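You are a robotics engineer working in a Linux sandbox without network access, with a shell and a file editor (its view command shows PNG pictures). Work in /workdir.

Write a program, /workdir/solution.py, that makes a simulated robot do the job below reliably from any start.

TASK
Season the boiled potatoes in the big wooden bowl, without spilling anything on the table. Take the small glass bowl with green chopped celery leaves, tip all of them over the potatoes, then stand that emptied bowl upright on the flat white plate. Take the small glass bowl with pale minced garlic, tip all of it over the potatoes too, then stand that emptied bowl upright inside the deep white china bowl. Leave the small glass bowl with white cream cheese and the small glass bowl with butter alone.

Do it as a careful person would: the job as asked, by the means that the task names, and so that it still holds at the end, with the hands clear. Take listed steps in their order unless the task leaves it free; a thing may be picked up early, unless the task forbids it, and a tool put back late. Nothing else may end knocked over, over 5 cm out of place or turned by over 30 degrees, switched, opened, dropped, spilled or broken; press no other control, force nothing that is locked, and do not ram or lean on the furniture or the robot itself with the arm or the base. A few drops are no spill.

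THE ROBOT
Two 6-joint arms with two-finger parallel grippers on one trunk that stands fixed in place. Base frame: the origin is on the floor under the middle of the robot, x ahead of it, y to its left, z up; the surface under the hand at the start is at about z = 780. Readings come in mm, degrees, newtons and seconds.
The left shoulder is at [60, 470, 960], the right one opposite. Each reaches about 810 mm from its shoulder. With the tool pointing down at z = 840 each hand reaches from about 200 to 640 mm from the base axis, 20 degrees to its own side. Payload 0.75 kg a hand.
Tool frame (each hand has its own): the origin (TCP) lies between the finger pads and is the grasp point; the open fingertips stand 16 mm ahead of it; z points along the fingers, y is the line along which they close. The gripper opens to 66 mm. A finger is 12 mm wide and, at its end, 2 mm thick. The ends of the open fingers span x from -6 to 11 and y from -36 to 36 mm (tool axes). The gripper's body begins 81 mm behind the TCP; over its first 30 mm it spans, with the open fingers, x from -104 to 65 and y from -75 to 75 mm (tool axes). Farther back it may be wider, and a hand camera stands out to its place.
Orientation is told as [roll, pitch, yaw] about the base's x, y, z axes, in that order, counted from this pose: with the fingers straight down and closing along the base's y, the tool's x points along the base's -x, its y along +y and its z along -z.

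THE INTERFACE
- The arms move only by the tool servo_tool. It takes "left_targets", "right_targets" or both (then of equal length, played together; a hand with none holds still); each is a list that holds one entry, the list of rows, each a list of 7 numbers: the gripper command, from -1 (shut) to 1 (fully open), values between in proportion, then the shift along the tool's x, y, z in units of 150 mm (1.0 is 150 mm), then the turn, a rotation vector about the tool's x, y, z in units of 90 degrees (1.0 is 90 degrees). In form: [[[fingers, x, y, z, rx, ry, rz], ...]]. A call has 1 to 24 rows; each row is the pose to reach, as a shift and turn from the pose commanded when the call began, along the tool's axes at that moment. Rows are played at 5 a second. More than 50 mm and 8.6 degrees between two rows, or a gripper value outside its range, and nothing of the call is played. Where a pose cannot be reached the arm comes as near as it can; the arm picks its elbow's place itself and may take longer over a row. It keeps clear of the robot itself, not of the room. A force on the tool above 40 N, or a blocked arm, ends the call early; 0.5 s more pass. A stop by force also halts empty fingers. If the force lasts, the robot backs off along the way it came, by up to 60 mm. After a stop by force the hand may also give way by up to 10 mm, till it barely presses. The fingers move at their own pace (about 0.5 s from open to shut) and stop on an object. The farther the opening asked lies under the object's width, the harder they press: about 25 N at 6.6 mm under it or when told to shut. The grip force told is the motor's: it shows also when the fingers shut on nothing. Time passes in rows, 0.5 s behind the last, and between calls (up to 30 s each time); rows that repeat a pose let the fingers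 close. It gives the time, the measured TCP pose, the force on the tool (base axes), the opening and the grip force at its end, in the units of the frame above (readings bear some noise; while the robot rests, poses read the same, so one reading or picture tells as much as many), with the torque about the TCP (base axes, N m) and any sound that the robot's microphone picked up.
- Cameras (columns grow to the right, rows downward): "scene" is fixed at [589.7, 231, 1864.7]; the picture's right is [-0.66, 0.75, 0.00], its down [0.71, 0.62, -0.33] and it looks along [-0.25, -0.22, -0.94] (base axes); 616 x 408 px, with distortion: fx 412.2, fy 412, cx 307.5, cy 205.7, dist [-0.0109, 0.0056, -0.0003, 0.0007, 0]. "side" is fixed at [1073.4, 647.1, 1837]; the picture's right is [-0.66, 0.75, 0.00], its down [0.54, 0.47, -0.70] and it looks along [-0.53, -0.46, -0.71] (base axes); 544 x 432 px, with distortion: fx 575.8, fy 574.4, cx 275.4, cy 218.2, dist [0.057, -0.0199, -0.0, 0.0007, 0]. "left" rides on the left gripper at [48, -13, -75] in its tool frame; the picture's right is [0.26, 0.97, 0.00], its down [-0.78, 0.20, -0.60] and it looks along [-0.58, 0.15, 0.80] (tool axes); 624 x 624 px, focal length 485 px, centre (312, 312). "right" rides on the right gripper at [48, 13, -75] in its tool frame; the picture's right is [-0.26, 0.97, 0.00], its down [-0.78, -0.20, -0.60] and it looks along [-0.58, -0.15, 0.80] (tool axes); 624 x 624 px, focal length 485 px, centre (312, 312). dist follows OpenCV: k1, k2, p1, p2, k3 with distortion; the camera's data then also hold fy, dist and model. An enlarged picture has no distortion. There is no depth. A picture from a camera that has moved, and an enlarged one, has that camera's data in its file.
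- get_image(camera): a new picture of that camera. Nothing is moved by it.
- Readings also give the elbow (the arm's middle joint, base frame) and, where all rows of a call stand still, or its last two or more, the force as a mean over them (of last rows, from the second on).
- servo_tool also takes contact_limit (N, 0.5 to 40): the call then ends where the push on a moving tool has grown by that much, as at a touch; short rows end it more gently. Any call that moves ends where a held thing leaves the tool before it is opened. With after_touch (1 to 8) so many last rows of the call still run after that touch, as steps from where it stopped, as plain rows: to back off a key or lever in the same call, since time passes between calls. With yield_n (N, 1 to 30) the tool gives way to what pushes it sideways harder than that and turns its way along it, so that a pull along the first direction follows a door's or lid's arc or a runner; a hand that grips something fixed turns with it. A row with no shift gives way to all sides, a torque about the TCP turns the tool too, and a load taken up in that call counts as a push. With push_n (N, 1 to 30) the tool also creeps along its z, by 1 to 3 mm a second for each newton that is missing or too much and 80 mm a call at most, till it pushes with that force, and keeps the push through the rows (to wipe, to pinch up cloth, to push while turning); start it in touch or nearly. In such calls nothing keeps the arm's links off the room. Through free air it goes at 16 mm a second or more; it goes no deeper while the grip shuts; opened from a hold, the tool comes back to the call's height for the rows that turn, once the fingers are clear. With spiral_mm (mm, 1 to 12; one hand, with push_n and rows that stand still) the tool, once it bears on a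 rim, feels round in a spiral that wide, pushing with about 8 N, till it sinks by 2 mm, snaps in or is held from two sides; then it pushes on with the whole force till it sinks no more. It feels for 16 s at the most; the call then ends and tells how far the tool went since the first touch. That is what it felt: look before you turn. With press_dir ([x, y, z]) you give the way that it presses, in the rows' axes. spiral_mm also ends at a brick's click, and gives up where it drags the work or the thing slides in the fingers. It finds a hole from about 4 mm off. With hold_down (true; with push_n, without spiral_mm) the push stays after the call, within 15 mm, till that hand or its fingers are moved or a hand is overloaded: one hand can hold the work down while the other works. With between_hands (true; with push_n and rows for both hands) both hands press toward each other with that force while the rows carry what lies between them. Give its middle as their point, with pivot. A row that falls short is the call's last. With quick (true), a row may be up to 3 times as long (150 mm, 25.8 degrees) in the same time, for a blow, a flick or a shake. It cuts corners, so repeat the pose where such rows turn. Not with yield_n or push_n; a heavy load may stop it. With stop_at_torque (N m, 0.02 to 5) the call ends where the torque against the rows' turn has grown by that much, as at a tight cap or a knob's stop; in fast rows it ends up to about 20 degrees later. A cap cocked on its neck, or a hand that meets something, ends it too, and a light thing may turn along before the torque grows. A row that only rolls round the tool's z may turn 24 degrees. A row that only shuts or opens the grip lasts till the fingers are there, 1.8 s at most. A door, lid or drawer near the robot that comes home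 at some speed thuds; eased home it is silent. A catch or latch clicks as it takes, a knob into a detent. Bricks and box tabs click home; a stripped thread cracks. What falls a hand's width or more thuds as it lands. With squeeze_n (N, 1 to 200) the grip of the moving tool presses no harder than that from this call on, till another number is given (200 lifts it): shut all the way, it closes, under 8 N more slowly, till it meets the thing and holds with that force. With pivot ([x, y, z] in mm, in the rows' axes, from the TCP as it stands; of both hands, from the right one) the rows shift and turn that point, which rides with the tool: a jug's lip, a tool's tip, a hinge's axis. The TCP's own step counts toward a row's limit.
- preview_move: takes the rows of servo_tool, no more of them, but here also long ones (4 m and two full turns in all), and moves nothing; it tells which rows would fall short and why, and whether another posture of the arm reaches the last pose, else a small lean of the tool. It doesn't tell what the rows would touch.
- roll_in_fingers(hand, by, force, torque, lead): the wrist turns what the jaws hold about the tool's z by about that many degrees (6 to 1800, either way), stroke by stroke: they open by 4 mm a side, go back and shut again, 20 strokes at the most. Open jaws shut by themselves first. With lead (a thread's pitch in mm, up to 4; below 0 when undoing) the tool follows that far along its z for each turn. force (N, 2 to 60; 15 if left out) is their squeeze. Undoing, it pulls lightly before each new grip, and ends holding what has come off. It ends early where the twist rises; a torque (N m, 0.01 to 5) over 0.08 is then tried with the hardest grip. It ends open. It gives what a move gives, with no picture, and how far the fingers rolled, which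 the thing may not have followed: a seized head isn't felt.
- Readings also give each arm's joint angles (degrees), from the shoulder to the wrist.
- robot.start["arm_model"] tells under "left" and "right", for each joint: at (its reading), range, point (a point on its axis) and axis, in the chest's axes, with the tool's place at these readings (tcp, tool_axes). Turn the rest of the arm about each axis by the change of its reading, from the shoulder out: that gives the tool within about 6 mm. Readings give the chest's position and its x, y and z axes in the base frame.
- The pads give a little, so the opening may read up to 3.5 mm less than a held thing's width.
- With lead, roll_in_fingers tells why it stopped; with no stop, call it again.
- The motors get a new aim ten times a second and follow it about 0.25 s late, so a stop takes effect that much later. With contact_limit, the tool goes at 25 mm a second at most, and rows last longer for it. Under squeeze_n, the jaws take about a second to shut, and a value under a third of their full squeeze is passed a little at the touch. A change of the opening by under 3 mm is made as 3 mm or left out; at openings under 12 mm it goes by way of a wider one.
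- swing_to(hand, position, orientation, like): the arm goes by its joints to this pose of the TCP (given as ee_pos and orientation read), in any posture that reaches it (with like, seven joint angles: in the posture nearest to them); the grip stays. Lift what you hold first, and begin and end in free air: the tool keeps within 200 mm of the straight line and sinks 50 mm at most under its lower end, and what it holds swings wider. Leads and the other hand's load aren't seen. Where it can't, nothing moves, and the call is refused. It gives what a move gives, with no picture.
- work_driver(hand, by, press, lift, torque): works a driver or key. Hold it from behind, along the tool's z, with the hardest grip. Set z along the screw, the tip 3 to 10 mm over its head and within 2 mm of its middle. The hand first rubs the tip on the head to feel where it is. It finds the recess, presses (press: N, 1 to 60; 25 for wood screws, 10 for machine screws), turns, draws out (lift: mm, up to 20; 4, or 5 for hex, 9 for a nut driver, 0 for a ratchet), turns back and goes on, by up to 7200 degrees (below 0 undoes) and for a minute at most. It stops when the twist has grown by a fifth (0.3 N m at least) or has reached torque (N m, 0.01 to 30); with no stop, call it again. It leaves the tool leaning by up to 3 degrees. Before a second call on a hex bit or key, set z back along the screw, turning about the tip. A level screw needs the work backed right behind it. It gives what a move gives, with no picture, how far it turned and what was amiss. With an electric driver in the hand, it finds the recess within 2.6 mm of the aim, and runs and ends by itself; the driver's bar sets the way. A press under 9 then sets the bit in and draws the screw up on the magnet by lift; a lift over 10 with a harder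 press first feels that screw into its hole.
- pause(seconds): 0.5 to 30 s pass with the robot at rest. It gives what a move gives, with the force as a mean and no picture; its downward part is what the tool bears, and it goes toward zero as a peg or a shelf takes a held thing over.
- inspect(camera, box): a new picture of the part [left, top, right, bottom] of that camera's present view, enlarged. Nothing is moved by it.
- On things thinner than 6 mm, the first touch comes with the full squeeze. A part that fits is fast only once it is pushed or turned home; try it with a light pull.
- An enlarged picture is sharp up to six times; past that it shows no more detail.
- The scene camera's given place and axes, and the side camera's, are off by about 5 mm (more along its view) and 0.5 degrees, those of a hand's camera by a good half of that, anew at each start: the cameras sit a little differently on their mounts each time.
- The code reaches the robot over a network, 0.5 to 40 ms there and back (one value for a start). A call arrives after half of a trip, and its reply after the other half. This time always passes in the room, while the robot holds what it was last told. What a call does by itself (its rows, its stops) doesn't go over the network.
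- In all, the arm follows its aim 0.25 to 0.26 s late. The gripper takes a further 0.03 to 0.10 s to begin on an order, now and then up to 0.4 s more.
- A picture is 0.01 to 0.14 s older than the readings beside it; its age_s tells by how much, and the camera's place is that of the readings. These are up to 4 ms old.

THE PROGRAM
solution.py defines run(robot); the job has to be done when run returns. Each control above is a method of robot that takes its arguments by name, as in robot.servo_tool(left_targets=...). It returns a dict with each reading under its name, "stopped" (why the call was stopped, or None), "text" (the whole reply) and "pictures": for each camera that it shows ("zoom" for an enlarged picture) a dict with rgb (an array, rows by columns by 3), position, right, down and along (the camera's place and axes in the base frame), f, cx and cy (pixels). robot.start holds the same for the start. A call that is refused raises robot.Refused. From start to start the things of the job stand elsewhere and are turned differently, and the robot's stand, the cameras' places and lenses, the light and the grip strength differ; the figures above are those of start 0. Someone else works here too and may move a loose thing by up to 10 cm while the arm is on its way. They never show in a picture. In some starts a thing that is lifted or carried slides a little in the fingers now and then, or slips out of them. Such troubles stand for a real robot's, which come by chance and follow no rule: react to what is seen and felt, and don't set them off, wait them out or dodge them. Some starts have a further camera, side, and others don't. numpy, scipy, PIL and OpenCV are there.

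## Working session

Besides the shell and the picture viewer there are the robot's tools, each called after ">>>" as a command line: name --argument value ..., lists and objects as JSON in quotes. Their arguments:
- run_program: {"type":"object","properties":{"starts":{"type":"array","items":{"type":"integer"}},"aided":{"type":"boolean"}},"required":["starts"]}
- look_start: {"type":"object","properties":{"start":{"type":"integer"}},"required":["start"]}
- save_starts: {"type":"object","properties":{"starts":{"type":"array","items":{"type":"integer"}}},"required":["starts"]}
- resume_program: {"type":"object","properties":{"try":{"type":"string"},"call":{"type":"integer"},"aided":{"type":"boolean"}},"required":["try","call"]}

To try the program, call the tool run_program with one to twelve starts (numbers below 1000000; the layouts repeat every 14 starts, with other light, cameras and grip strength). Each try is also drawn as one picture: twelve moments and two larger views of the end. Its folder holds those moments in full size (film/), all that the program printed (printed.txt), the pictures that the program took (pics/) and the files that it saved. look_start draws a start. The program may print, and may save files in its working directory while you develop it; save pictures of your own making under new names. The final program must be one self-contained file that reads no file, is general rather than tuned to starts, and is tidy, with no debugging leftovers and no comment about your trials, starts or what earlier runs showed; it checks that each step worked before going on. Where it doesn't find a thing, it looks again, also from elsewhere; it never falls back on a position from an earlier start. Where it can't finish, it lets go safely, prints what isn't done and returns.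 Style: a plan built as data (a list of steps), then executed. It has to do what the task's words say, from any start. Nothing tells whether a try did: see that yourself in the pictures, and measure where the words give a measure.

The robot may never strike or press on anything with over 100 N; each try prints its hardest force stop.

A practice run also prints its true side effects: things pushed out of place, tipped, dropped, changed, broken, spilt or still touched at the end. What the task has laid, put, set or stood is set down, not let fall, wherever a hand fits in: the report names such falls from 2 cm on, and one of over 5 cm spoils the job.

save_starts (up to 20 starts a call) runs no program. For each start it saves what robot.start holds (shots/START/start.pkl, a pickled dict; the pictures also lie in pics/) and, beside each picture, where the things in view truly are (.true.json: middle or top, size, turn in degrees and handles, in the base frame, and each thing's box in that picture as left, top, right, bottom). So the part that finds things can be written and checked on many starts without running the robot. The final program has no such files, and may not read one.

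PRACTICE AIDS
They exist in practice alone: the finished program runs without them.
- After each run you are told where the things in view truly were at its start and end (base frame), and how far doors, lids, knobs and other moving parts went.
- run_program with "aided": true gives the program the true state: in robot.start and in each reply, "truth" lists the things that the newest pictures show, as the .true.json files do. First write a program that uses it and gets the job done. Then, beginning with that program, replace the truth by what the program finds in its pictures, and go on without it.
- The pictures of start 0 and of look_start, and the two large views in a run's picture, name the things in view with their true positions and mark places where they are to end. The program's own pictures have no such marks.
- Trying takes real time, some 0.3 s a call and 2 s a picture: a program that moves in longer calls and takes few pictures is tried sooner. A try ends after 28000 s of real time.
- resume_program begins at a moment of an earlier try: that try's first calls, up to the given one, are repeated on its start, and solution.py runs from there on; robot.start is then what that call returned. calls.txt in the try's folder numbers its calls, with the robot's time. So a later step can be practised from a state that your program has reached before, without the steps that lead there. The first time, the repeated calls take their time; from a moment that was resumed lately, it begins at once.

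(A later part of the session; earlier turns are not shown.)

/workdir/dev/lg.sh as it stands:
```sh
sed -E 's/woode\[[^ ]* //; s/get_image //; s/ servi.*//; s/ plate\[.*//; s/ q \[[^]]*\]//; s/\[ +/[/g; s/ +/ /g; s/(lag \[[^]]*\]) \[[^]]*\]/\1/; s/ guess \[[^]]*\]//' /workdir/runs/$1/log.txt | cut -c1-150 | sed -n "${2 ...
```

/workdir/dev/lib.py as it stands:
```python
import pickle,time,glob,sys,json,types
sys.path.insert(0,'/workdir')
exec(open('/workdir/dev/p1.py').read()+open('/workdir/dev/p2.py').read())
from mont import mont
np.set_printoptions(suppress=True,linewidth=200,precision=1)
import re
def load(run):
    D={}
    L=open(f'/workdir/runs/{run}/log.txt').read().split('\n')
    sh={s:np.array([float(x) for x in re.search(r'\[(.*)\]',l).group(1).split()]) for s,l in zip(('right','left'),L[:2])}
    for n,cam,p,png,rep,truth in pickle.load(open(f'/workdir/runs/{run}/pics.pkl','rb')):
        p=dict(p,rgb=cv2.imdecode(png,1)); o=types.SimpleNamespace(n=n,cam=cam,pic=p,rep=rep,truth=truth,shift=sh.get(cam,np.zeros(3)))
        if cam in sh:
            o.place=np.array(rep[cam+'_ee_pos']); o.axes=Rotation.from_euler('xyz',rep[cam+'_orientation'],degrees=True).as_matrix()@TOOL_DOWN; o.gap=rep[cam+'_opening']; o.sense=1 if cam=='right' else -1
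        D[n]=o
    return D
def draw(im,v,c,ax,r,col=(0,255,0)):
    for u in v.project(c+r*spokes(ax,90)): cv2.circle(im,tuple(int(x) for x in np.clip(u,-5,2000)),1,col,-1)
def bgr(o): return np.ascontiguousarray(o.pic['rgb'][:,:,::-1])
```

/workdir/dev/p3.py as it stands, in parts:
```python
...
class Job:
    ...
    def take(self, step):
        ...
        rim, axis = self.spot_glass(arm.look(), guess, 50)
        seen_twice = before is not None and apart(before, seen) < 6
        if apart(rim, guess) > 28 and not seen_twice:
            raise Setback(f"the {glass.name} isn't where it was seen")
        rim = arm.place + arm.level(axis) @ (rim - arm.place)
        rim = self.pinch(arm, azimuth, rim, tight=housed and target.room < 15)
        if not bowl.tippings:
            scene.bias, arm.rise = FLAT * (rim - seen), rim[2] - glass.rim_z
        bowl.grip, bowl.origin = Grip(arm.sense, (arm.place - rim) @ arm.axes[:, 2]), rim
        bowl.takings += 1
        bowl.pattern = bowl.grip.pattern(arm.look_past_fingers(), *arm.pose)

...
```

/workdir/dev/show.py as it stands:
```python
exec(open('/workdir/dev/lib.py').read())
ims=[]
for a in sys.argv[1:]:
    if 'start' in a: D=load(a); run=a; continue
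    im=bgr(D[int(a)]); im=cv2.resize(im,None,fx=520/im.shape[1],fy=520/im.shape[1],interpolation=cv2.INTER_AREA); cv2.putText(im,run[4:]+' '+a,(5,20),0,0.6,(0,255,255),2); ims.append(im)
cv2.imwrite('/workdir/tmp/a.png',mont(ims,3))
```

>>> run_program --starts '[28,29,30,31,32,33,34,35]' --aided true

```text
start 28: the program ran to its end; ended at 432 s after 302 calls; force stops 0; side effects: none; picture: runs/017_start28/film.png
truly, at the start (base frame, mm): small glass bowl middle [550.0, -230.0, 801.0], turned -90.0 degrees; wooden bowl middle [530.0, 0.0, 822.0], turned -90.0 degrees; side plate middle [388.0, -296.0, 790.0], turned 93.0 degrees; small glass bowl middle [541.0, 316.0, 801.0], turned -7.0 degrees; serving dish middle [371.0, 265.0, 814.0], turned 61.0 degrees; serving spoon middle [434.0, -4.0, 845.0], turned -134.0 degrees; potato piece middle [457.0, 11.0, 798.0], turned -89.0 degrees; potato piece middle [481.0, -2.0, 815.0], turned -97.0 degrees; potato piece middle [520.0, 45.0, 814.0], turned -86.0 degrees; potato piece middle [487.0, -59.0, 800.0], turned -90.0 degrees; potato piece middle [482.0, 5.0, 796.0], turned -92.0 degrees; potato piece middle [502.0, 24.0, 797.0], turned -91.0 degrees; potato piece middle [473.0, -19.0, 798.0], turned -93.0 degrees; potato piece middle [513.0, 0.0, 811.0], turned -85.0 degrees; potato piece middle [504.0, -75.0, 801.0], turned -92.0 degrees; potato piece middle [509.0, -40.0, 814.0], turned -89.0 degrees
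truly, at the end (base frame, mm): small glass bowl middle [389.0, -285.0, 807.0], turned -71.0 degrees; wooden bowl middle [530.0, 0.0, 822.0], turned -90.0 degrees; side plate middle [388.0, -296.0, 790.0], turned 93.0 degrees; small glass bowl middle [383.0, 264.0, 809.0], turned 0.0 degrees; serving dish middle [374.0, 266.0, 814.0], turned 63.0 degrees; dish cloth middle [601.0, -701.0, 769.0], its own corners [[434.0, -573.0, 769.0], [471.0, -857.0, 769.0], [759.0, -825.0, 769.0], [721.0, -540.0, 770.0]], 100% lying open; teaspoon middle [620.0, 700.0, 787.0], turned -78.0 degrees
truly, parts that move: kitchen scale tare button slides from 0 (shut) to 2 (open) mm: -0 at the start, -0 to -0 on the way, -0 at the end
Trouble: the celery bowl has slid in the fingers.
Trouble: the celery bowl has slid in the fingers.
Trouble: something is left in the celery bowl.
Trouble: the glass bowl met something too soon.
Trouble: the garlic bowl has slid in the fingers.
Trouble: the garlic bowl has slid in the fingers.
Both bowls are emptied over the potatoes and stand in their places.

start 29: the program ran to its end; ended at 437 s after 313 calls; force stops 0; side effects: none; picture: runs/017_start29/film.png
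truly, at the start (base frame, mm): small glass bowl middle [500.0, -230.0, 801.0], turned -90.0 degrees; wooden bowl middle [480.0, 0.0, 822.0], turned -90.0 degrees; side plate middle [345.0, -240.0, 790.0], turned -90.0 degrees; small glass bowl middle [490.0, 230.0, 801.0], turned -90.0 degrees; serving dish middle [330.0, 312.0, 814.0], turned -25.0 degrees; serving spoon middle [384.0, -4.0, 845.0], turned -134.0 degrees; potato piece middle [470.0, 45.0, 814.0], turned -86.0 degrees; potato piece middle [407.0, 11.0, 798.0], turned -89.0 degrees; potato piece middle [437.0, -59.0, 800.0], turned -90.0 degrees; potato piece middle [431.0, -2.0, 815.0], turned -97.0 degrees; potato piece middle [421.0, 25.0, 795.0], turned -89.0 degrees; potato piece middle [423.0, -19.0, 798.0], turned -93.0 degrees; potato piece middle [459.0, -40.0, 814.0], turned -89.0 degrees; potato piece middle [454.0, -75.0, 801.0], turned -92.0 degrees; potato piece middle [452.0, 24.0, 797.0], turned -91.0 degrees; potato piece middle [444.0, -38.0, 794.0], turned -98.0 degrees
truly, at the end (base frame, mm): small glass bowl middle [350.0, -234.0, 807.0], turned -60.0 degrees; wooden bowl middle [480.0, 0.0, 822.0], turned -90.0 degrees; side plate middle [345.0, -240.0, 790.0], turned -90.0 degrees; small glass bowl middle [336.0, 335.0, 810.0], turned -43.0 degrees; serving dish middle [331.0, 325.0, 814.0], turned -14.0 degrees; dish cloth middle [551.0, -701.0, 769.0], its own corners [[384.0, -573.0, 769.0], [421.0, -857.0, 769.0], [709.0, -825.0, 769.0], [671.0, -540.0, 770.0]], 100% lying open
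truly, parts that move: kitchen scale tare button slides from 0 (shut) to 2 (open) mm: -0 at the start, -0 to -0 on the way, -0 at the end; salt spout flap turns from 0 (shut) to 55 (open) degrees: -0 at the start, -0 to -0 on the way, -0 at the end
Trouble: the celery bowl has slid in the fingers.
Trouble: no upright glass bowl shows under the hand.
Trouble: no upright glass bowl shows under the hand.
Trouble: the celery bowl has slid in the fingers.
Trouble: the glass bowl met something too soon.
Trouble: no upright glass bowl shows under the hand.
Trouble: the garlic bowl has slid in the fingers.
Trouble: the garlic bowl has slid in the fingers.
Both bowls are emptied over the potatoes and stand in their places.

start 30: the program ran to its end; ended at 363 s after 261 calls; force stops 0; side effects: none; picture: runs/017_start30/film.png
truly, at the start (base frame, mm): small glass bowl middle [550.0, -230.0, 801.0], turned -90.0 degrees; wooden bowl middle [530.0, 0.0, 822.0], turned -90.0 degrees; side plate middle [372.0, -261.0, 790.0], turned -89.0 degrees; small glass bowl middle [543.0, 277.0, 801.0], turned -84.0 degrees; serving dish middle [358.0, 255.0, 814.0], turned 161.0 degrees; serving spoon middle [434.0, -4.0, 845.0], turned -134.0 degrees; potato piece middle [457.0, 11.0, 798.0], turned -89.0 degrees; potato piece middle [481.0, -2.0, 815.0], turned -97.0 degrees; potato piece middle [471.0, 25.0, 795.0], turned -89.0 degrees; potato piece middle [473.0, -19.0, 798.0], turned -93.0 degrees; potato piece middle [520.0, 45.0, 814.0], turned -86.0 degrees; potato piece middle [502.0, 24.0, 797.0], turned -91.0 degrees; potato piece middle [513.0, 0.0, 811.0], turned -85.0 degrees; potato piece middle [509.0, -40.0, 814.0], turned -89.0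 degrees; potato piece middle [498.0, -21.0, 794.0], turned -89.0 degrees; potato piece middle [487.0, -59.0, 800.0], turned -90.0 degrees
truly, at the end (base frame, mm): small glass bowl middle [387.0, -266.0, 807.0], turned -60.0 degrees; wooden bowl middle [530.0, 0.0, 822.0], turned -90.0 degrees; side plate middle [372.0, -261.0, 790.0], turned -90.0 degrees; small glass bowl middle [363.0, 264.0, 809.0], turned -112.0 degrees; serving dish middle [354.0, 262.0, 814.0], turned 163.0 degrees; teaspoon middle [620.0, 700.0, 787.0], turned -78.0 degrees; dish cloth middle [601.0, -701.0, 769.0], its own corners [[434.0, -573.0, 769.0], [471.0, -857.0, 769.0], [759.0, -825.0, 769.0], [721.0, -540.0, 770.0]], 100% lying open
truly, parts that move: kitchen scale tare button slides from 0 (shut) to 2 (open) mm: -0 at the start, -0 to -0 on the way, -0 at the end
Trouble: the celery bowl has slid in the fingers.
Trouble: the celery bowl has slid in the fingers.
Trouble: the garlic bowl has slid in the fingers.
Trouble: the garlic bowl has slid in the fingers.
Both bowls are emptied over the potatoes and stand in their places.

start 31: the program ran to its end; ended at 350 s after 251 calls; force stops 0; side effects: none; picture: runs/017_start31/film.png
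truly, at the start (base frame, mm): small glass bowl middle [550.0, -230.0, 801.0], turned -90.0 degrees; wooden bowl middle [530.0, 0.0, 822.0], turned -90.0 degrees; side plate middle [395.0, -240.0, 790.0], turned -90.0 degrees; small glass bowl middle [545.0, 264.0, 801.0], turned 3.0 degrees; serving dish middle [366.0, 296.0, 814.0], turned -111.0 degrees; serving spoon middle [434.0, -4.0, 845.0], turned -134.0 degrees; potato piece middle [457.0, 11.0, 798.0], turned -89.0 degrees; potato piece middle [481.0, -2.0, 815.0], turned -97.0 degrees; potato piece middle [473.0, -19.0, 798.0], turned -93.0 degrees; potato piece middle [487.0, -59.0, 800.0], turned -90.0 degrees; potato piece middle [509.0, -40.0, 814.0], turned -89.0 degrees; potato piece middle [471.0, 25.0, 795.0], turned -89.0 degrees; potato piece middle [504.0, -75.0, 801.0], turned -92.0 degrees; potato piece middle [520.0, 45.0, 814.0], turned -86.0 degrees; potato piece middle [482.0, 5.0, 796.0], turned -92.0 degrees; potato piece middle [494.0, -38.0, 794.0], turned -98.0 degrees
truly, at the end (base frame, mm): small glass bowl middle [397.0, -246.0, 807.0], turned -68.0 degrees; wooden bowl middle [530.0, 0.0, 822.0], turned -90.0 degrees; side plate middle [390.0, -240.0, 790.0], turned -92.0 degrees; small glass bowl middle [374.0, 306.0, 809.0], turned 26.0 degrees; serving dish middle [366.0, 301.0, 814.0], turned -107.0 degrees; dish cloth middle [601.0, -701.0, 769.0], its own corners [[434.0, -573.0, 769.0], [471.0, -857.0, 769.0], [759.0, -825.0, 769.0], [721.0, -540.0, 770.0]], 100% lying open; teaspoon middle [620.0, 700.0, 787.0], turned -78.0 degrees
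truly, parts that move: salt spout flap turns from 0 (shut) to 55 (open) degrees: -0 at the start, -0 to -0 on the way, -0 at the end
Trouble: the celery bowl has slid in the fingers.
Trouble: the celery bowl has slid in the fingers.
Trouble: the garlic bowl has slid in the fingers.
Trouble: the garlic bowl has slid in the fingers.
Both bowls are emptied over the potatoes and stand in their places.

start 32: the program ran to its end; ended at 370 s after 260 calls; force stops 0; side effects: none; picture: runs/017_start32/film.png
truly, at the start (base frame, mm): small glass bowl middle [500.0, -230.0, 801.0], turned -90.0 degrees; wooden bowl middle [480.0, 0.0, 822.0], turned -90.0 degrees; side plate middle [345.0, -240.0, 790.0], turned -90.0 degrees; small glass bowl middle [477.0, 334.0, 801.0], turned -55.0 degrees; serving dish middle [307.0, 306.0, 814.0], turned 73.0 degrees; serving spoon middle [384.0, -4.0, 845.0], turned -134.0 degrees; potato piece middle [431.0, -3.0, 815.0], turned -97.0 degrees; potato piece middle [437.0, -60.0, 800.0], turned -90.0 degrees; potato piece middle [407.0, 11.0, 798.0], turned -89.0 degrees; potato piece middle [422.0, -20.0, 798.0], turned -93.0 degrees; potato piece middle [459.0, -40.0, 814.0], turned -89.0 degrees; potato piece middle [470.0, 45.0, 814.0], turned -86.0 degrees; potato piece middle [454.0, -75.0, 801.0], turned -92.0 degrees; potato piece middle [421.0, 25.0, 795.0], turned -89.0 degrees; potato piece middle [444.0, -38.0, 794.0], turned -98.0 degrees; potato piece middle [481.0, -61.0, 814.0], turned -83.0 degrees
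truly, at the end (base frame, mm): small glass bowl middle [352.0, -251.0, 807.0], turned -56.0 degrees; wooden bowl middle [480.0, 0.0, 822.0], turned -90.0 degrees; side plate middle [342.0, -240.0, 790.0], turned -91.0 degrees; small glass bowl middle [304.0, 308.0, 809.0], turned -43.0 degrees; serving dish middle [301.0, 312.0, 814.0], turned 72.0 degrees; teaspoon middle [570.0, 700.0, 787.0], turned -78.0 degrees; dish cloth middle [551.0, -701.0, 769.0], its own corners [[384.0, -573.0, 769.0], [421.0, -858.0, 769.0], [709.0, -825.0, 769.0], [671.0, -540.0, 770.0]], 100% lying open; kitchen scale tare button middle [679.0, 635.0, 799.0], slid to -0.0 (shut 0.0, open 2.0)
truly, parts that move: kitchen scale tare button slides from 0 (shut) to 2 (open) mm: -0 at the start, -0 to -0 on the way, -0 at the end; salt spout flap turns from 0 (shut) to 55 (open) degrees: -0 at the start, -0 to -0 on the way, -0 at the end
Trouble: the celery bowl has slid in the fingers.
Trouble: the celery bowl has slid in the fingers.
Trouble: the garlic bowl has slid in the fingers.
Trouble: the garlic bowl has slid in the fingers.
Both bowls are emptied over the potatoes and stand in their places.

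start 33: the program ran to its end; ended at 358 s after 257 calls; force stops 0; side effects: none; picture: runs/017_start33/film.png
truly, at the start (base frame, mm): small glass bowl middle [500.0, -180.0, 801.0], turned -90.0 degrees; wooden bowl middle [480.0, 50.0, 822.0], turned -90.0 degrees; side plate middle [345.0, -190.0, 790.0], turned -90.0 degrees; small glass bowl middle [478.0, 346.0, 801.0], turned 94.0 degrees; serving dish middle [319.0, 395.0, 814.0], turned -16.0 degrees; serving spoon middle [384.0, 46.0, 845.0], turned -134.0 degrees; potato piece middle [437.0, -9.0, 800.0], turned -90.0 degrees; potato piece middle [431.0, 48.0, 815.0], turned -97.0 degrees; potato piece middle [407.0, 61.0, 798.0], turned -89.0 degrees; potato piece middle [459.0, 10.0, 814.0], turned -89.0 degrees; potato piece middle [423.0, 31.0, 798.0], turned -93.0 degrees; potato piece middle [454.0, -25.0, 801.0], turned -92.0 degrees; potato piece middle [470.0, 95.0, 814.0], turned -86.0 degrees; potato piece middle [421.0, 75.0, 795.0], turned -89.0 degrees; potato piece middle [444.0, 12.0, 794.0], turned -98.0 degrees; potato piece middle [481.0, -11.0, 814.0], turned -83.0 degrees
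truly, at the end (base frame, mm): small glass bowl middle [369.0, -207.0, 807.0], turned -80.0 degrees; wooden bowl middle [480.0, 50.0, 822.0], turned -90.0 degrees; side plate middle [345.0, -190.0, 790.0], turned -90.0 degrees; small glass bowl middle [325.0, 403.0, 809.0], turned -6.0 degrees; serving dish middle [320.0, 396.0, 814.0], turned -17.0 degrees; dish cloth middle [551.0, -651.0, 769.0], its own corners [[384.0, -523.0, 769.0], [421.0, -807.0, 769.0], [709.0, -775.0, 769.0], [671.0, -490.0, 770.0]], 100% lying open; teaspoon middle [570.0, 750.0, 787.0], turned -78.0 degrees; kitchen scale tare button middle [679.0, 685.0, 799.0], slid to -0.0 (shut 0.0, open 2.0)
truly, parts that move: kitchen scale tare button slides from 0 (shut) to 2 (open) mm: -0 at the start, -0 to -0 on the way, -0 at the end; salt spout flap turns from 0 (shut) to 55 (open) degrees: -0 at the start, -0 to -0 on the way, -0 at the end
Trouble: the celery bowl has slid in the fingers.
Trouble: the celery bowl has slid in the fingers.
Trouble: the garlic bowl has slid in the fingers.
Trouble: the garlic bowl has slid in the fingers.
Both bowls are emptied over the potatoes and stand in their places.

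start 34: the program ran to its end; ended at 353 s after 253 calls; force stops 0; side effects: none; picture: runs/017_start34/film.png
truly, at the start (base frame, mm): small glass bowl middle [550.0, -180.0, 801.0], turned -90.0 degrees; wooden bowl middle [530.0, 50.0, 822.0], turned -90.0 degrees; side plate middle [395.0, -190.0, 790.0], turned -90.0 degrees; small glass bowl middle [534.0, 372.0, 801.0], turned -26.0 degrees; serving dish middle [361.0, 325.0, 814.0], turned -64.0 degrees; serving spoon middle [434.0, 46.0, 845.0], turned -134.0 degrees; potato piece middle [457.0, 61.0, 798.0], turned -89.0 degrees; potato piece middle [481.0, 47.0, 815.0], turned -97.0 degrees; potato piece middle [471.0, 75.0, 795.0], turned -89.0 degrees; potato piece middle [520.0, 95.0, 814.0], turned -86.0 degrees; potato piece middle [487.0, -10.0, 800.0], turned -90.0 degrees; potato piece middle [473.0, 30.0, 798.0], turned -93.0 degrees; potato piece middle [504.0, -25.0, 801.0], turned -92.0 degrees; potato piece middle [509.0, 10.0, 814.0], turned -89.0 degrees; potato piece middle [502.0, 74.0, 797.0], turned -91.0 degrees; potato piece middle [513.0, 50.0, 811.0], turned -85.0 degrees
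truly, at the end (base frame, mm): small glass bowl middle [391.0, -199.0, 807.0], turned -91.0 degrees; wooden bowl middle [530.0, 50.0, 822.0], turned -90.0 degrees; side plate middle [395.0, -190.0, 790.0], turned -90.0 degrees; small glass bowl middle [362.0, 325.0, 809.0], turned -40.0 degrees; serving dish middle [357.0, 329.0, 814.0], turned -62.0 degrees; dish cloth middle [601.0, -651.0, 769.0], its own corners [[434.0, -523.0, 769.0], [471.0, -808.0, 769.0], [759.0, -775.0, 769.0], [721.0, -490.0, 770.0]], 100% lying open; teaspoon middle [620.0, 750.0, 787.0], turned -78.0 degrees
Trouble: the celery bowl has slid in the fingers.
Trouble: the celery bowl has slid in the fingers.
Trouble: the garlic bowl has slid in the fingers.
Trouble: the garlic bowl has slid in the fingers.
Both bowls are emptied over the potatoes and stand in their places.

start 35: the program ran to its end; ended at 339 s after 250 calls; force stops 0; side effects: none; picture: runs/017_start35/film.png
truly, at the start (base frame, mm): small glass bowl middle [600.0, -230.0, 801.0], turned -90.0 degrees; wooden bowl middle [580.0, 0.0, 822.0], turned -90.0 degrees; side plate middle [445.0, -240.0, 790.0], turned -90.0 degrees; small glass bowl middle [588.0, 363.0, 801.0], turned -141.0 degrees; serving dish middle [407.0, 279.0, 814.0], turned -162.0 degrees; serving spoon middle [484.0, -4.0, 845.0], turned -134.0 degrees; potato piece middle [507.0, 11.0, 798.0], turned -89.0 degrees; potato piece middle [521.0, 25.0, 795.0], turned -89.0 degrees; potato piece middle [531.0, -2.0, 815.0], turned -97.0 degrees; potato piece middle [523.0, -19.0, 798.0], turned -93.0 degrees; potato piece middle [532.0, 5.0, 796.0], turned -92.0 degrees; potato piece middle [570.0, 45.0, 814.0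], turned -86.0 degrees; potato piece middle [552.0, 24.0, 797.0], turned -91.0 degrees; potato piece middle [563.0, 0.0, 811.0], turned -85.0 degrees; potato piece middle [548.0, -21.0, 794.0], turned -89.0 degrees; potato piece middle [559.0, -40.0, 814.0], turned -89.0 degrees
truly, at the end (base frame, mm): small glass bowl middle [432.0, -259.0, 807.0], turned -100.0 degrees; wooden bowl middle [580.0, 0.0, 822.0], turned -90.0 degrees; side plate middle [444.0, -240.0, 790.0], turned -90.0 degrees; small glass bowl middle [421.0, 291.0, 812.0], turned -151.0 degrees; serving dish middle [408.0, 285.0, 814.0], turned -159.0 degrees; teaspoon middle [670.0, 700.0, 787.0], turned -78.0 degrees; dish cloth middle [651.0, -701.0, 769.0], its own corners [[484.0, -573.0, 769.0], [521.0, -857.0, 769.0], [809.0, -825.0, 769.0], [771.0, -540.0, 770.0]], 100% lying open
truly, parts that move: kitchen scale tare button slides from 0 (shut) to 2 (open) mm: -0 at the start, -0 to -0 on the way, -0 at the end
Trouble: the celery bowl has slid in the fingers.
Trouble: the celery bowl has slid in the fingers.
Trouble: the garlic bowl has slid in the fingers.
Trouble: the garlic bowl has slid in the fingers.
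Both bowls are emptied over the potatoes and stand in their places.
```

```bash
cd /workdir; sed -i 's/Grip(arm.sense, (arm.place - rim) @ arm.axes\[:, 2\])/Grip(arm.sense, rim[2] - arm.place[2])/' dev/p3.py; grep -h "grip " runs/017_*/log.txt | awk '{printf "%s>%s%s ", $2,$4,$5} NR%6==0{print ""}'; echo; sh dev/lg.sh 017_start29 1 999 | grep -n -B9 -A1 '!!.*upright' | cut -c1-130; sh dev/lg.sh 017_start29 1 999 | grep -B14 -A1 '!!.*soon'| cut -c1-130; sh dev/lg.sh 017_start28 1 999 | grep -B12 -A1 '!!.*soon'| cut -c1-130
```

```text
-2.5>-6.5 -3.0>-3.0nomatch -2.0>-4.0 -3.1>-5.1 -1.7>-1.7nomatch -2.5>-2.5nomatch 
-3.1>-11.1 -2.0>-10.0 -1.8>-5.8 -2.0>-4.0 -2.0>-4.0 -2.1>-4.1 
-2.2>-6.2 -1.7>-5.7 -1.8>-1.8 -2.3>-4.3 -2.2>-4.2 -2.4>-4.4 
-1.5>-1.5nomatch -1.7>-1.7nomatch -1.7>-1.7 -1.4>-1.4nomatch -2.1>-2.1 -1.5>-1.5nomatch 
-2.2>-4.2 -3.0>-3.0 -2.0>-8.0 -1.3>-1.3nomatch -1.9>-3.9 -1.4>-1.4nomatch 
-3.2>-7.2 -2.5>-2.5 -2.2>-2.2 -1.4>-1.4nomatch -3.3>-3.3nomatch -2.5>-2.5nomatch 
-1.6>-3.6 -3.3>-3.3 -2.0>-4.0 -3.0>-5.0 -2.7>-4.7 -2.9>-4.9 
-3.2>-5.2 -3.5>-5.5 -0.9>-0.9 -2.1>-4.1 -1.7>-1.7 -0.8>-0.8 

79- #50 r n2 [452. -267.5 851.9] lag [0.4 0.6 5.4] F [2.1 -0.1 6.7] gap 33.7 res 5.5 t 70
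80- #51 PIC right glass[493,-234,801]/0
81- match_glass 0.42 [492.4 -234.9 819.2]
82- fit_glass 0.48 [492.8 -235.3 820.2] ax[-0.8 -0.8]
83- #52 r n2 [452.3 -265.1 836.3] lag [-3.5 -0. 2.4] F [-10.1 -5.4 4.3] gap 33.7 res 3.0 t 71
84- #53 r n2 [458.8 -262.9 825. ] lag [-4.2 -1.2 2.4] F [-11.8 -6. 3.9] gap 33.7 res 2.8 t 72
85- #54 PIC right glass[493,-234,801]/0
86- match_glass 0.29 [491.9 -233.2 820.2]
87- fit_glass 0.23 [492.1 -234. 819.6] ax[0.3 -0.6]
88:!! Setback('no upright glass bowl shows under the hand')
89-== recover take the celery bowl
--
110- #67 r n2 [451.1 -266.5 851.2] lag [0.7 2.6 6.2] F [5. 1.2 6. ] gap 33.7 res 5.6 t 95
111- #68 PIC right glass[493,-234,801]/0
112- match_glass 0.39 [492.3 -235.2 819.2]
113- fit_glass 0.45 [492.8 -235.4 819.5] ax[-0.7 -0.8]
114- #69 r n2 [452. -267.5 835.9] lag [-3.5 -0.3 3.5] F [-10.4 -4.8 3.4] gap 33.7 res 3.1 t 96
115- #70 r n2 [458.1 -262.3 823.5] lag [-4.9 -0.8 2.6] F [-11.8 -4.8 4.6] gap 33.7 res 3.2 t 97
116- #71 PIC right glass[493,-234,801]/0
117- match_glass 0.27 [491.9 -232.7 819.5]
118- fit_glass 0.21 [492.1 -233.9 819.1] ax[0.1 -1.1]
119:!! Setback('no upright glass bowl shows under the hand')
120-== recover take the celery bowl
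--
272- #173 l n2 [466.8 282. 846.9] lag [2.5 -0.1 4.8] F [2.8 -0.3 3.5] gap 34.0 res 3.9 t 246
273- #174 PIC left glass[350,-234,807]/0
274- match_glass 0.30 [489.6 235. 815.2]
275- fit_glass 0.25 [489.8 233.2 816. ] ax[-0.3 1.3]
276- #175 l n2 [465.1 276.8 831.5] lag [-2.1 1.2 1.2] F [-11. 4.9 3.8] gap 34.0 res 2.2 t 247
277- #176 l n2 [470.5 270.8 822.2] lag [-3.1 0.5 2.6] F [-10.9 3.8 4.1] gap 34.0 res 3.0 t 248
278- #177 PIC left glass[350,-234,807]/0
279- match_glass 0.23 [489.5 229.3 816. ]
280- fit_glass 0.24 [489.8 227.9 815.8] ax[-0.1 0.6]
281:!! Setback('no upright glass bowl shows under the hand')
282-== recover take the garlic bowl
 #134 PIC scene glass[466,-27,947]/1
 match_vessel wooden bowl 0.79 [478. 10. 864.]
 #137 r n53 [464.5 -52.4 1011.8] lag [-0.9 -1.3 -1.6] F [-12.6 -7.4 5.7] gap 2.1 res 1.6 t 191
 #138 r n9 [465.5 -51.3 1011.3] lag [0.1 -0.2 -2.1] F [-9.8 -7.2 3.6] gap 2.1 res 0.5 t 194
 #140 r n38 [458.4 -60.7 960.4] lag [0.6 -1.3 -0. ] F [-18.1 -14.1 -5.5] gap 2.2 res -2.3 t 202
== stand stand the celery bowl on the plate
 choose_azimuth -26.24
 #141 r n13 [321.7 -280.8 939.1] lag [-0.1 -1. 5.5] F [0.7 0.1 7.2] gap 2.1 res 5.7 t 205
 #142 PIC right glass[357,-250,922]/32
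 match_vessel white plate 0.91 [342. -240.6 797.7]
 #143 r n5 [320.9 -275.3 855.6] lag [-2.3 2.5 1.8] F [-11.5 -4.7 -0.6] gap 2.1 res 0.7 t 207
 #144 r n2 [320.5 -280.4 858.3] lag [-4.9 1. -7.1] F [-1.5 0.8 -11.2] gap 2.1 res -8.2 t 208
 #145 r n1 [328.1 -279.2 859.7] lag [0.1 0.7 -0.7] F [5.9 2.5 -0.7] gap 2.1 res -0.6 t 209
 #146 r n1 [330.1 -277.4 859.9] lag [2.1 2.5 3.5] F [5.1 0.8 5.2] gap 2.1 res 3.9 t 209
!! Setback('the glass bowl met something too soon')
== recover stand the celery bowl on the plate
 #140 r n53 [517.7 -46.3 1016.6] lag [1.2 0.5 -0.4] F [-13.9 -8.6 7. ] gap 2.5 res 2.7 t 211
 #141 r n9 [517.2 -45.2 1016.7] lag [0.7 1.6 -0.3] F [-13.4 -8.2 6.9] gap 2.5 res 2.7 t 213
 #143 r n38 [476.6 -80.2 939.9] lag [0. 0.1 -25.1] F [7.8 6. -6.8] gap 2.2 res -15.4 t 222
== stand stand the celery bowl on the plate
 choose_azimuth -37.28
 #144 r n14 [363.8 -327.8 940.6] lag [-0.7 0.9 5.9] F [-0.4 0.6 5.6] gap 2.2 res 5.3 t 226
 #145 PIC right glass[401,-308,930]/35
 match_vessel white plate 0.96 [380.8 -286.1 801.3]
 #146 r n5 [355.2 -318.7 856.8] lag [-1. 1.6 2.7] F [-10.9 -3.6 -0.1] gap 2.2 res 1.3 t 227
 #147 r n2 [352.6 -320.3 856.6] lag [-3.9 0.7 -8.7] F [0.1 1.5 -13.5] gap 2.5 res -10.0 t 228
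 #148 r n1 [358.5 -319. 858.3] lag [-0.9 1.1 -4.4] F [7.7 2. -2.8] gap 2.2 res -3.4 t 229
 #149 r n1 [361.1 -317.7 859.4] lag [1.7 2.4 0.7] F [5.2 0.8 2.7] gap 2.2 res 1.5 t 230
!! Setback('the glass bowl met something too soon')
== recover stand the celery bowl on the plate
```

```bash
cd /workdir; python3 dev/l1.py $(ls runs | grep -E "^017")
```

```text
(no output)
```

View /workdir/tmp/a.png

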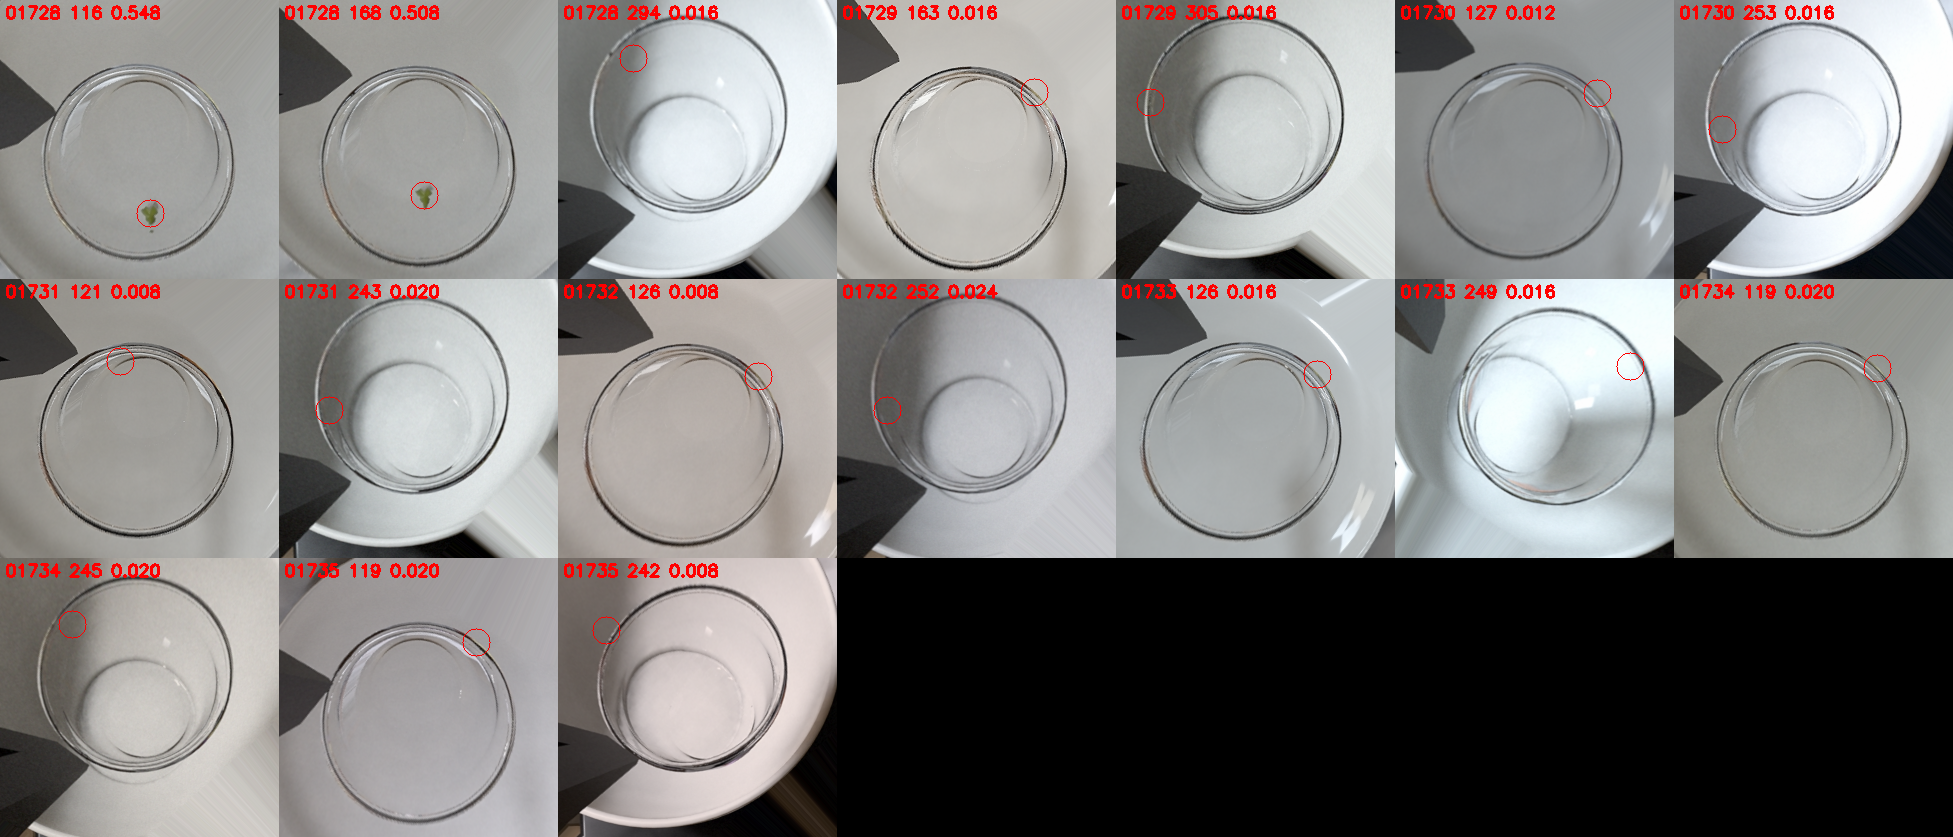

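```bash
cd /workdir; grep -n "PIC get_image right" runs/017_start28/log.txt | awk '{printf "%s ",$2}'; python3 dev/show.py 017_start28 $(grep "PIC get_image right" runs/017_start28/log.txt | awk '{print substr($1,2)}' | awk '$1>95 && $1<150' | sed -n '1p;3p;$p') 017_start29 54 174 177
```

```text
#8 #11 #14 #19 #21 #47 #50 #53 #58 #60 #84 #87 #90 #95 #97 #106 #116 #124 #127 #130 #135 #145 #151 #168 
```

View /workdir/tmp/a.png

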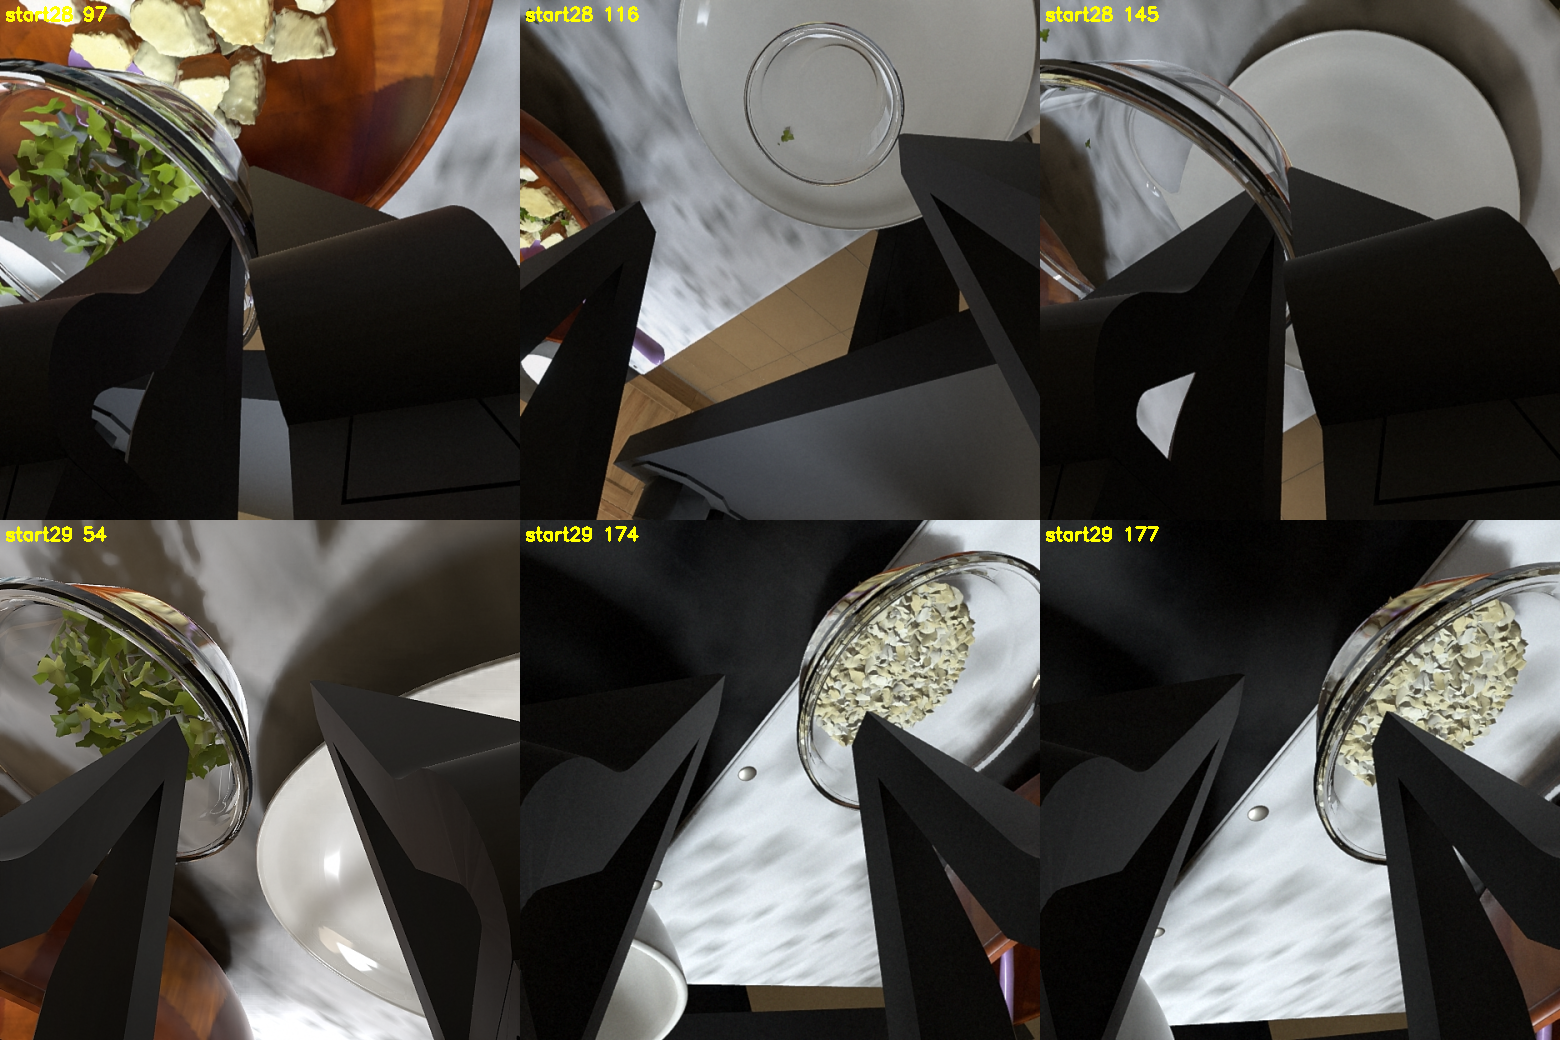

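```bash
cd /workdir; grep "PIC" runs/017_start28/log.txt | awk '{printf "%s%s%s ",$1,substr($3,1,1),substr($4,1,1)}'; python3 dev/show.py 017_start28 47 84 95 106 151 168
```

```text
#3gs #4gs #5is #8gr #11gr #14gr #19gr #21gr #42gs #43gs #44is #47gr #50gr #53gr #58gr #60gr #79gs #80gs #81is #84gr #87gr #90gr #95gr #97gr #98gs #106gr #116gr #119gs #120gs #121is #124gr #127gr #130gr #135gr #137gs #145gr #151gr #168gr #171gs #172gs #173is #176gl #179gl #182gl #188gl #190gl #210gs #211gs #212is #215gl #218gl #221gl #226gl #228gl #248gs #249gs #250is #253gl #256gl #259gl #264gl #266gl #267gs #275gl #294gl #297gs #298gs #299is #300gs #301gs #302is 
```

View /workdir/tmp/a.png

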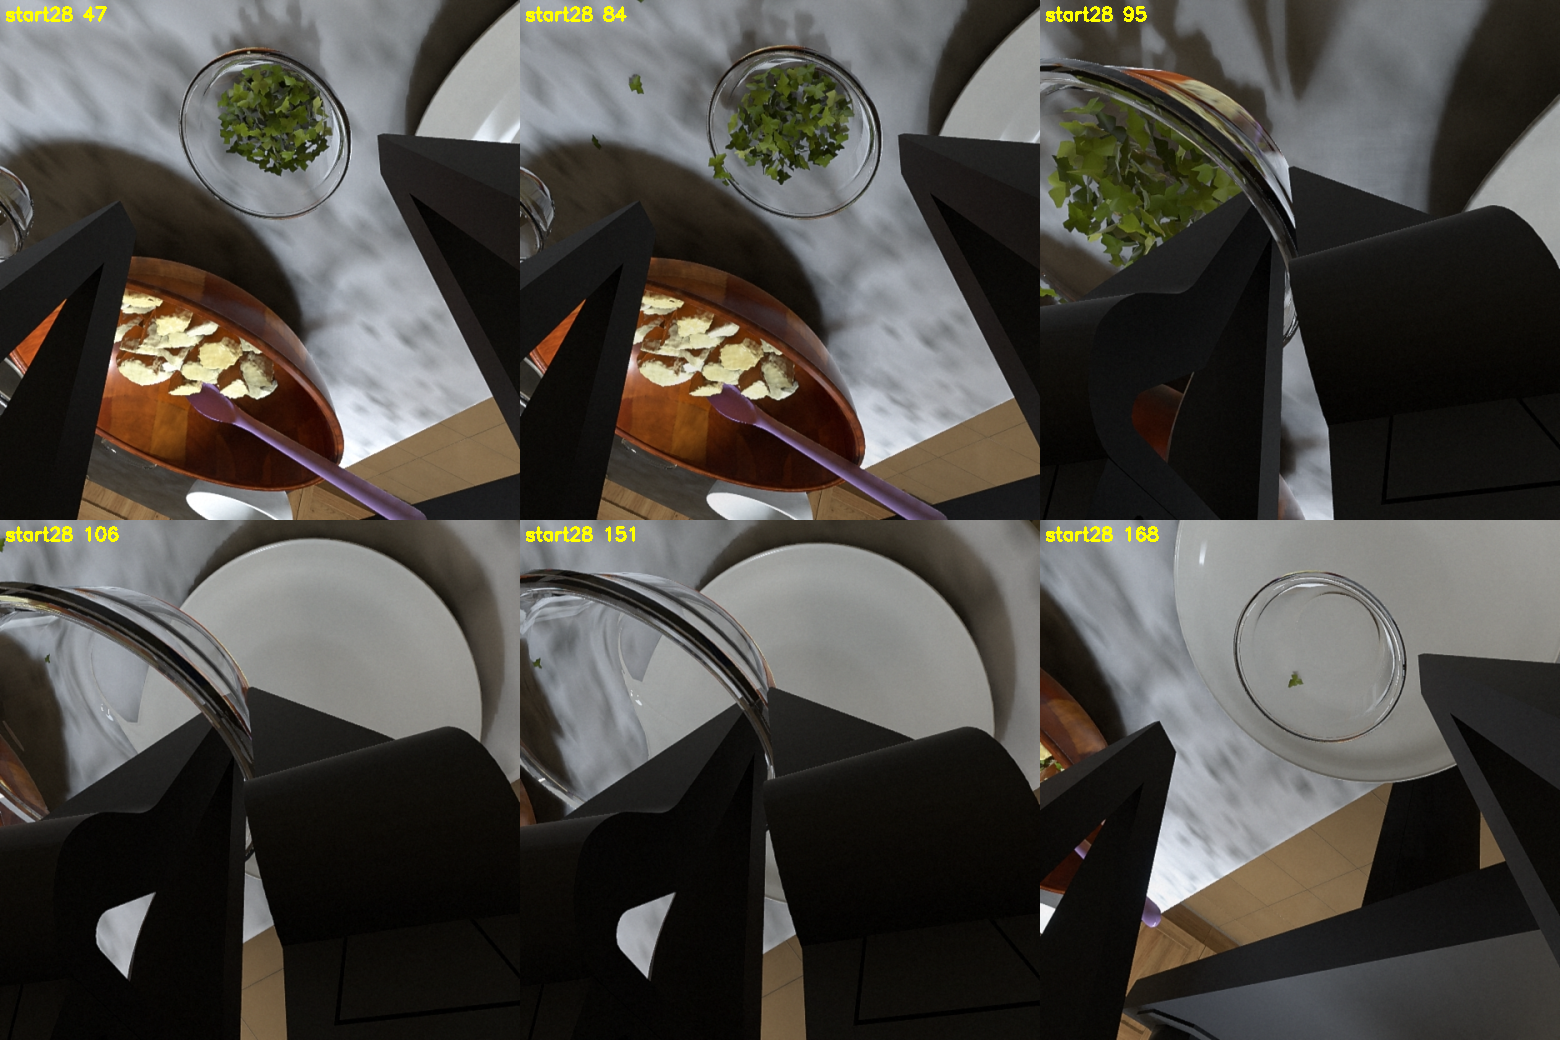

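```bash
cd /workdir; sh dev/lg.sh 017_start28 1 999 | awk '/#47 /{f=1} /#79 /{f=0} f' | cut -c1-120; python3 dev/show.py 017_start28 53 58 60
```

```text
 #47 PIC right glass[546,-234,801]/0
 match_glass 0.70 [548.6 -234.3 827.2]
 fit_glass 0.79 [549.1 -231. 821.9] ax[0. -0.]
 #48 r n6 [504.3 -262.5 875. ] lag [2.2 1.1 6.3] F [2.2 -0.3 7.2] gap 33.6 res 6.1 t 69
 #49 r n2 [506.5 -261.3 855.5] lag [0.9 1. 6.4] F [1.5 0.4 6.6] gap 33.6 res 5.9 t 70
 #50 PIC right glass[546,-234,801]/0
 match_glass 0.39 [547.9 -231.8 821.9]
 fit_glass 0.64 [548.4 -232.6 823.4] ax[-1. -1.3]
 #51 r n2 [507.8 -260.5 839.7] lag [-1.8 0.6 3.5] F [-7.7 -5. 4.3] gap 33.6 res 3.6 t 71
 #52 r n2 [512.9 -256.6 827.1] lag [-2.9 1.6 2.4] F [-12.8 -5. 3.8] gap 33.6 res 2.8 t 72
 #53 PIC right glass[546,-234,801]/0
 match_glass 0.38 [546.3 -232.3 823.4]
 fit_glass 0.41 [547.7 -232.3 823.1] ax[0.7 -0.7]
 #54 r n4 [513.5 -257.2 827.1] lag [-2.3 1. 2.4] F [-11.8 -4. 2.7] gap 7.6 res 2.3 t 74
 #55 r n1 [516.3 -256.1 819.5] lag [-1.5 0.6 2.6] F [-12.6 -4.9 5. ] gap 7.6 res 3.4 t 74
 #56 r n1 [518.6 -254.3 815.1] lag [0.2 1. 4.2] F [-5. -3.5 5.7] gap 7.6 res 4.5 t 75
 #57 r n4 [518.8 -254.1 814.9] lag [0.4 1.2 4. ] F [-2.4 -2.5 5. ] gap 3.4 res 4.1 t 77
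 #58 PIC right glass[550,-232,801]/1
== tip tip the celery over the potatoes
 #59 r n15 [477.3 -82. 965.3] lag [1.1 -2.2 0.4] F [-18.6 -15.5 -6.6] gap 3.4 res -2.6 t 81
 #60 PIC right glass[484,-47,948]/2
 grip -3.0 -> -3.0 nomatch
== put_back celery bowl
 choose_azimuth -54.02
 #61 r n13 [514.5 -254.4 876.4] lag [0.7 2.5 5.5] F [1.7 1.1 5. ] gap 3.4 res 4.8 t 84
 #62 r n2 [514. -256.1 861.7] lag [0.9 3.3 5.2] F [1.9 1.2 5.8] gap 3.4 res 5.0 t 85
 #63 r n2 [514.1 -257.3 848.3] lag [1.2 2.9 5.6] F [1.6 0.1 5.2] gap 3.4 res 5.0 t 86
 #64 r n1 [514.2 -257.9 843.5] lag [1.3 2.3 4.8] F [1.6 0.9 6.2] gap 3.4 res 5.0 t 87
 #65 r n1 [514.3 -257.9 838.9] lag [1.4 2.3 4.2] F [-0.1 0. 5. ] gap 3.4 res 4.2 t 88
 #66 r n1 [514.6 -258.1 835.5] lag [1.7 2.1 4.8] F [0.3 1.3 5.6] gap 3.4 res 4.7 t 88
 #67 r n1 [514.8 -258.3 832.3] lag [1.9 1.9 5.6] F [1.3 1.4 6.1] gap 3.4 res 5.3 t 89
 #68 r n1 [514.8 -258.5 828.1] lag [1.9 1.7 5.4] F [2.2 0.9 5.5] gap 3.4 res 5.0 t 90
 #69 r n1 [514.5 -258.1 823.1] lag [1.6 2.1 4.4] F [-1.4 -0.9 5.4] gap 3.4 res 4.4 t 91
 #70 r n1 [514.5 -258.2 819.4] lag [1.6 2. 4.7] F [0.6 -0.6 7. ] gap 3.4 res 5.3 t 91
 #71 r n1 [515.7 -257.5 818.2] lag [2.8 2.7 7.5] F [0.6 -1.4 8.2] gap 3.4 res 7.2 t 92
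 #72 r n1 [516.9 -257.1 817.6] lag [4. 3.1 10.9] F [-2.1 -2.4 11.7] gap 3.4 res 10.3 t 93
 #73 r n1 [516.9 -257.1 817.7] lag [4. 3.1 5.6] F [-5.2 -2.9 4.7] gap 3.4 res 4.8 t 94
 #74 r n4 [516.3 -257.1 817. ] lag [3.4 3.1 4.9] F [-1.8 -2.3 3.4] gap 16.2 res 3.9 t 95
 #75 r n8 [494.4 -270.8 869.9] lag [-0. 2.3 -13.7] F [14.2 7.5 -6.4] gap 16.2 res -9.5 t 97
 #76 r n4 [533.7 -278.4 928.4] lag [-2.4 0.6 -4. ] F [-12.4 -4.1 -3.9] gap 66.1 res -3.6 t 98
!! Setback('the celery bowl has slid in the fingers')
== recover tip the celery over the potatoes
== take take the celery bowl
 #78 r n29 [390.6 -660.7 1101.7] lag [0.7 -0.2 -4.5] F [-12.2 8.1 -9.8] gap 66.1 res -6.4 t 106
```

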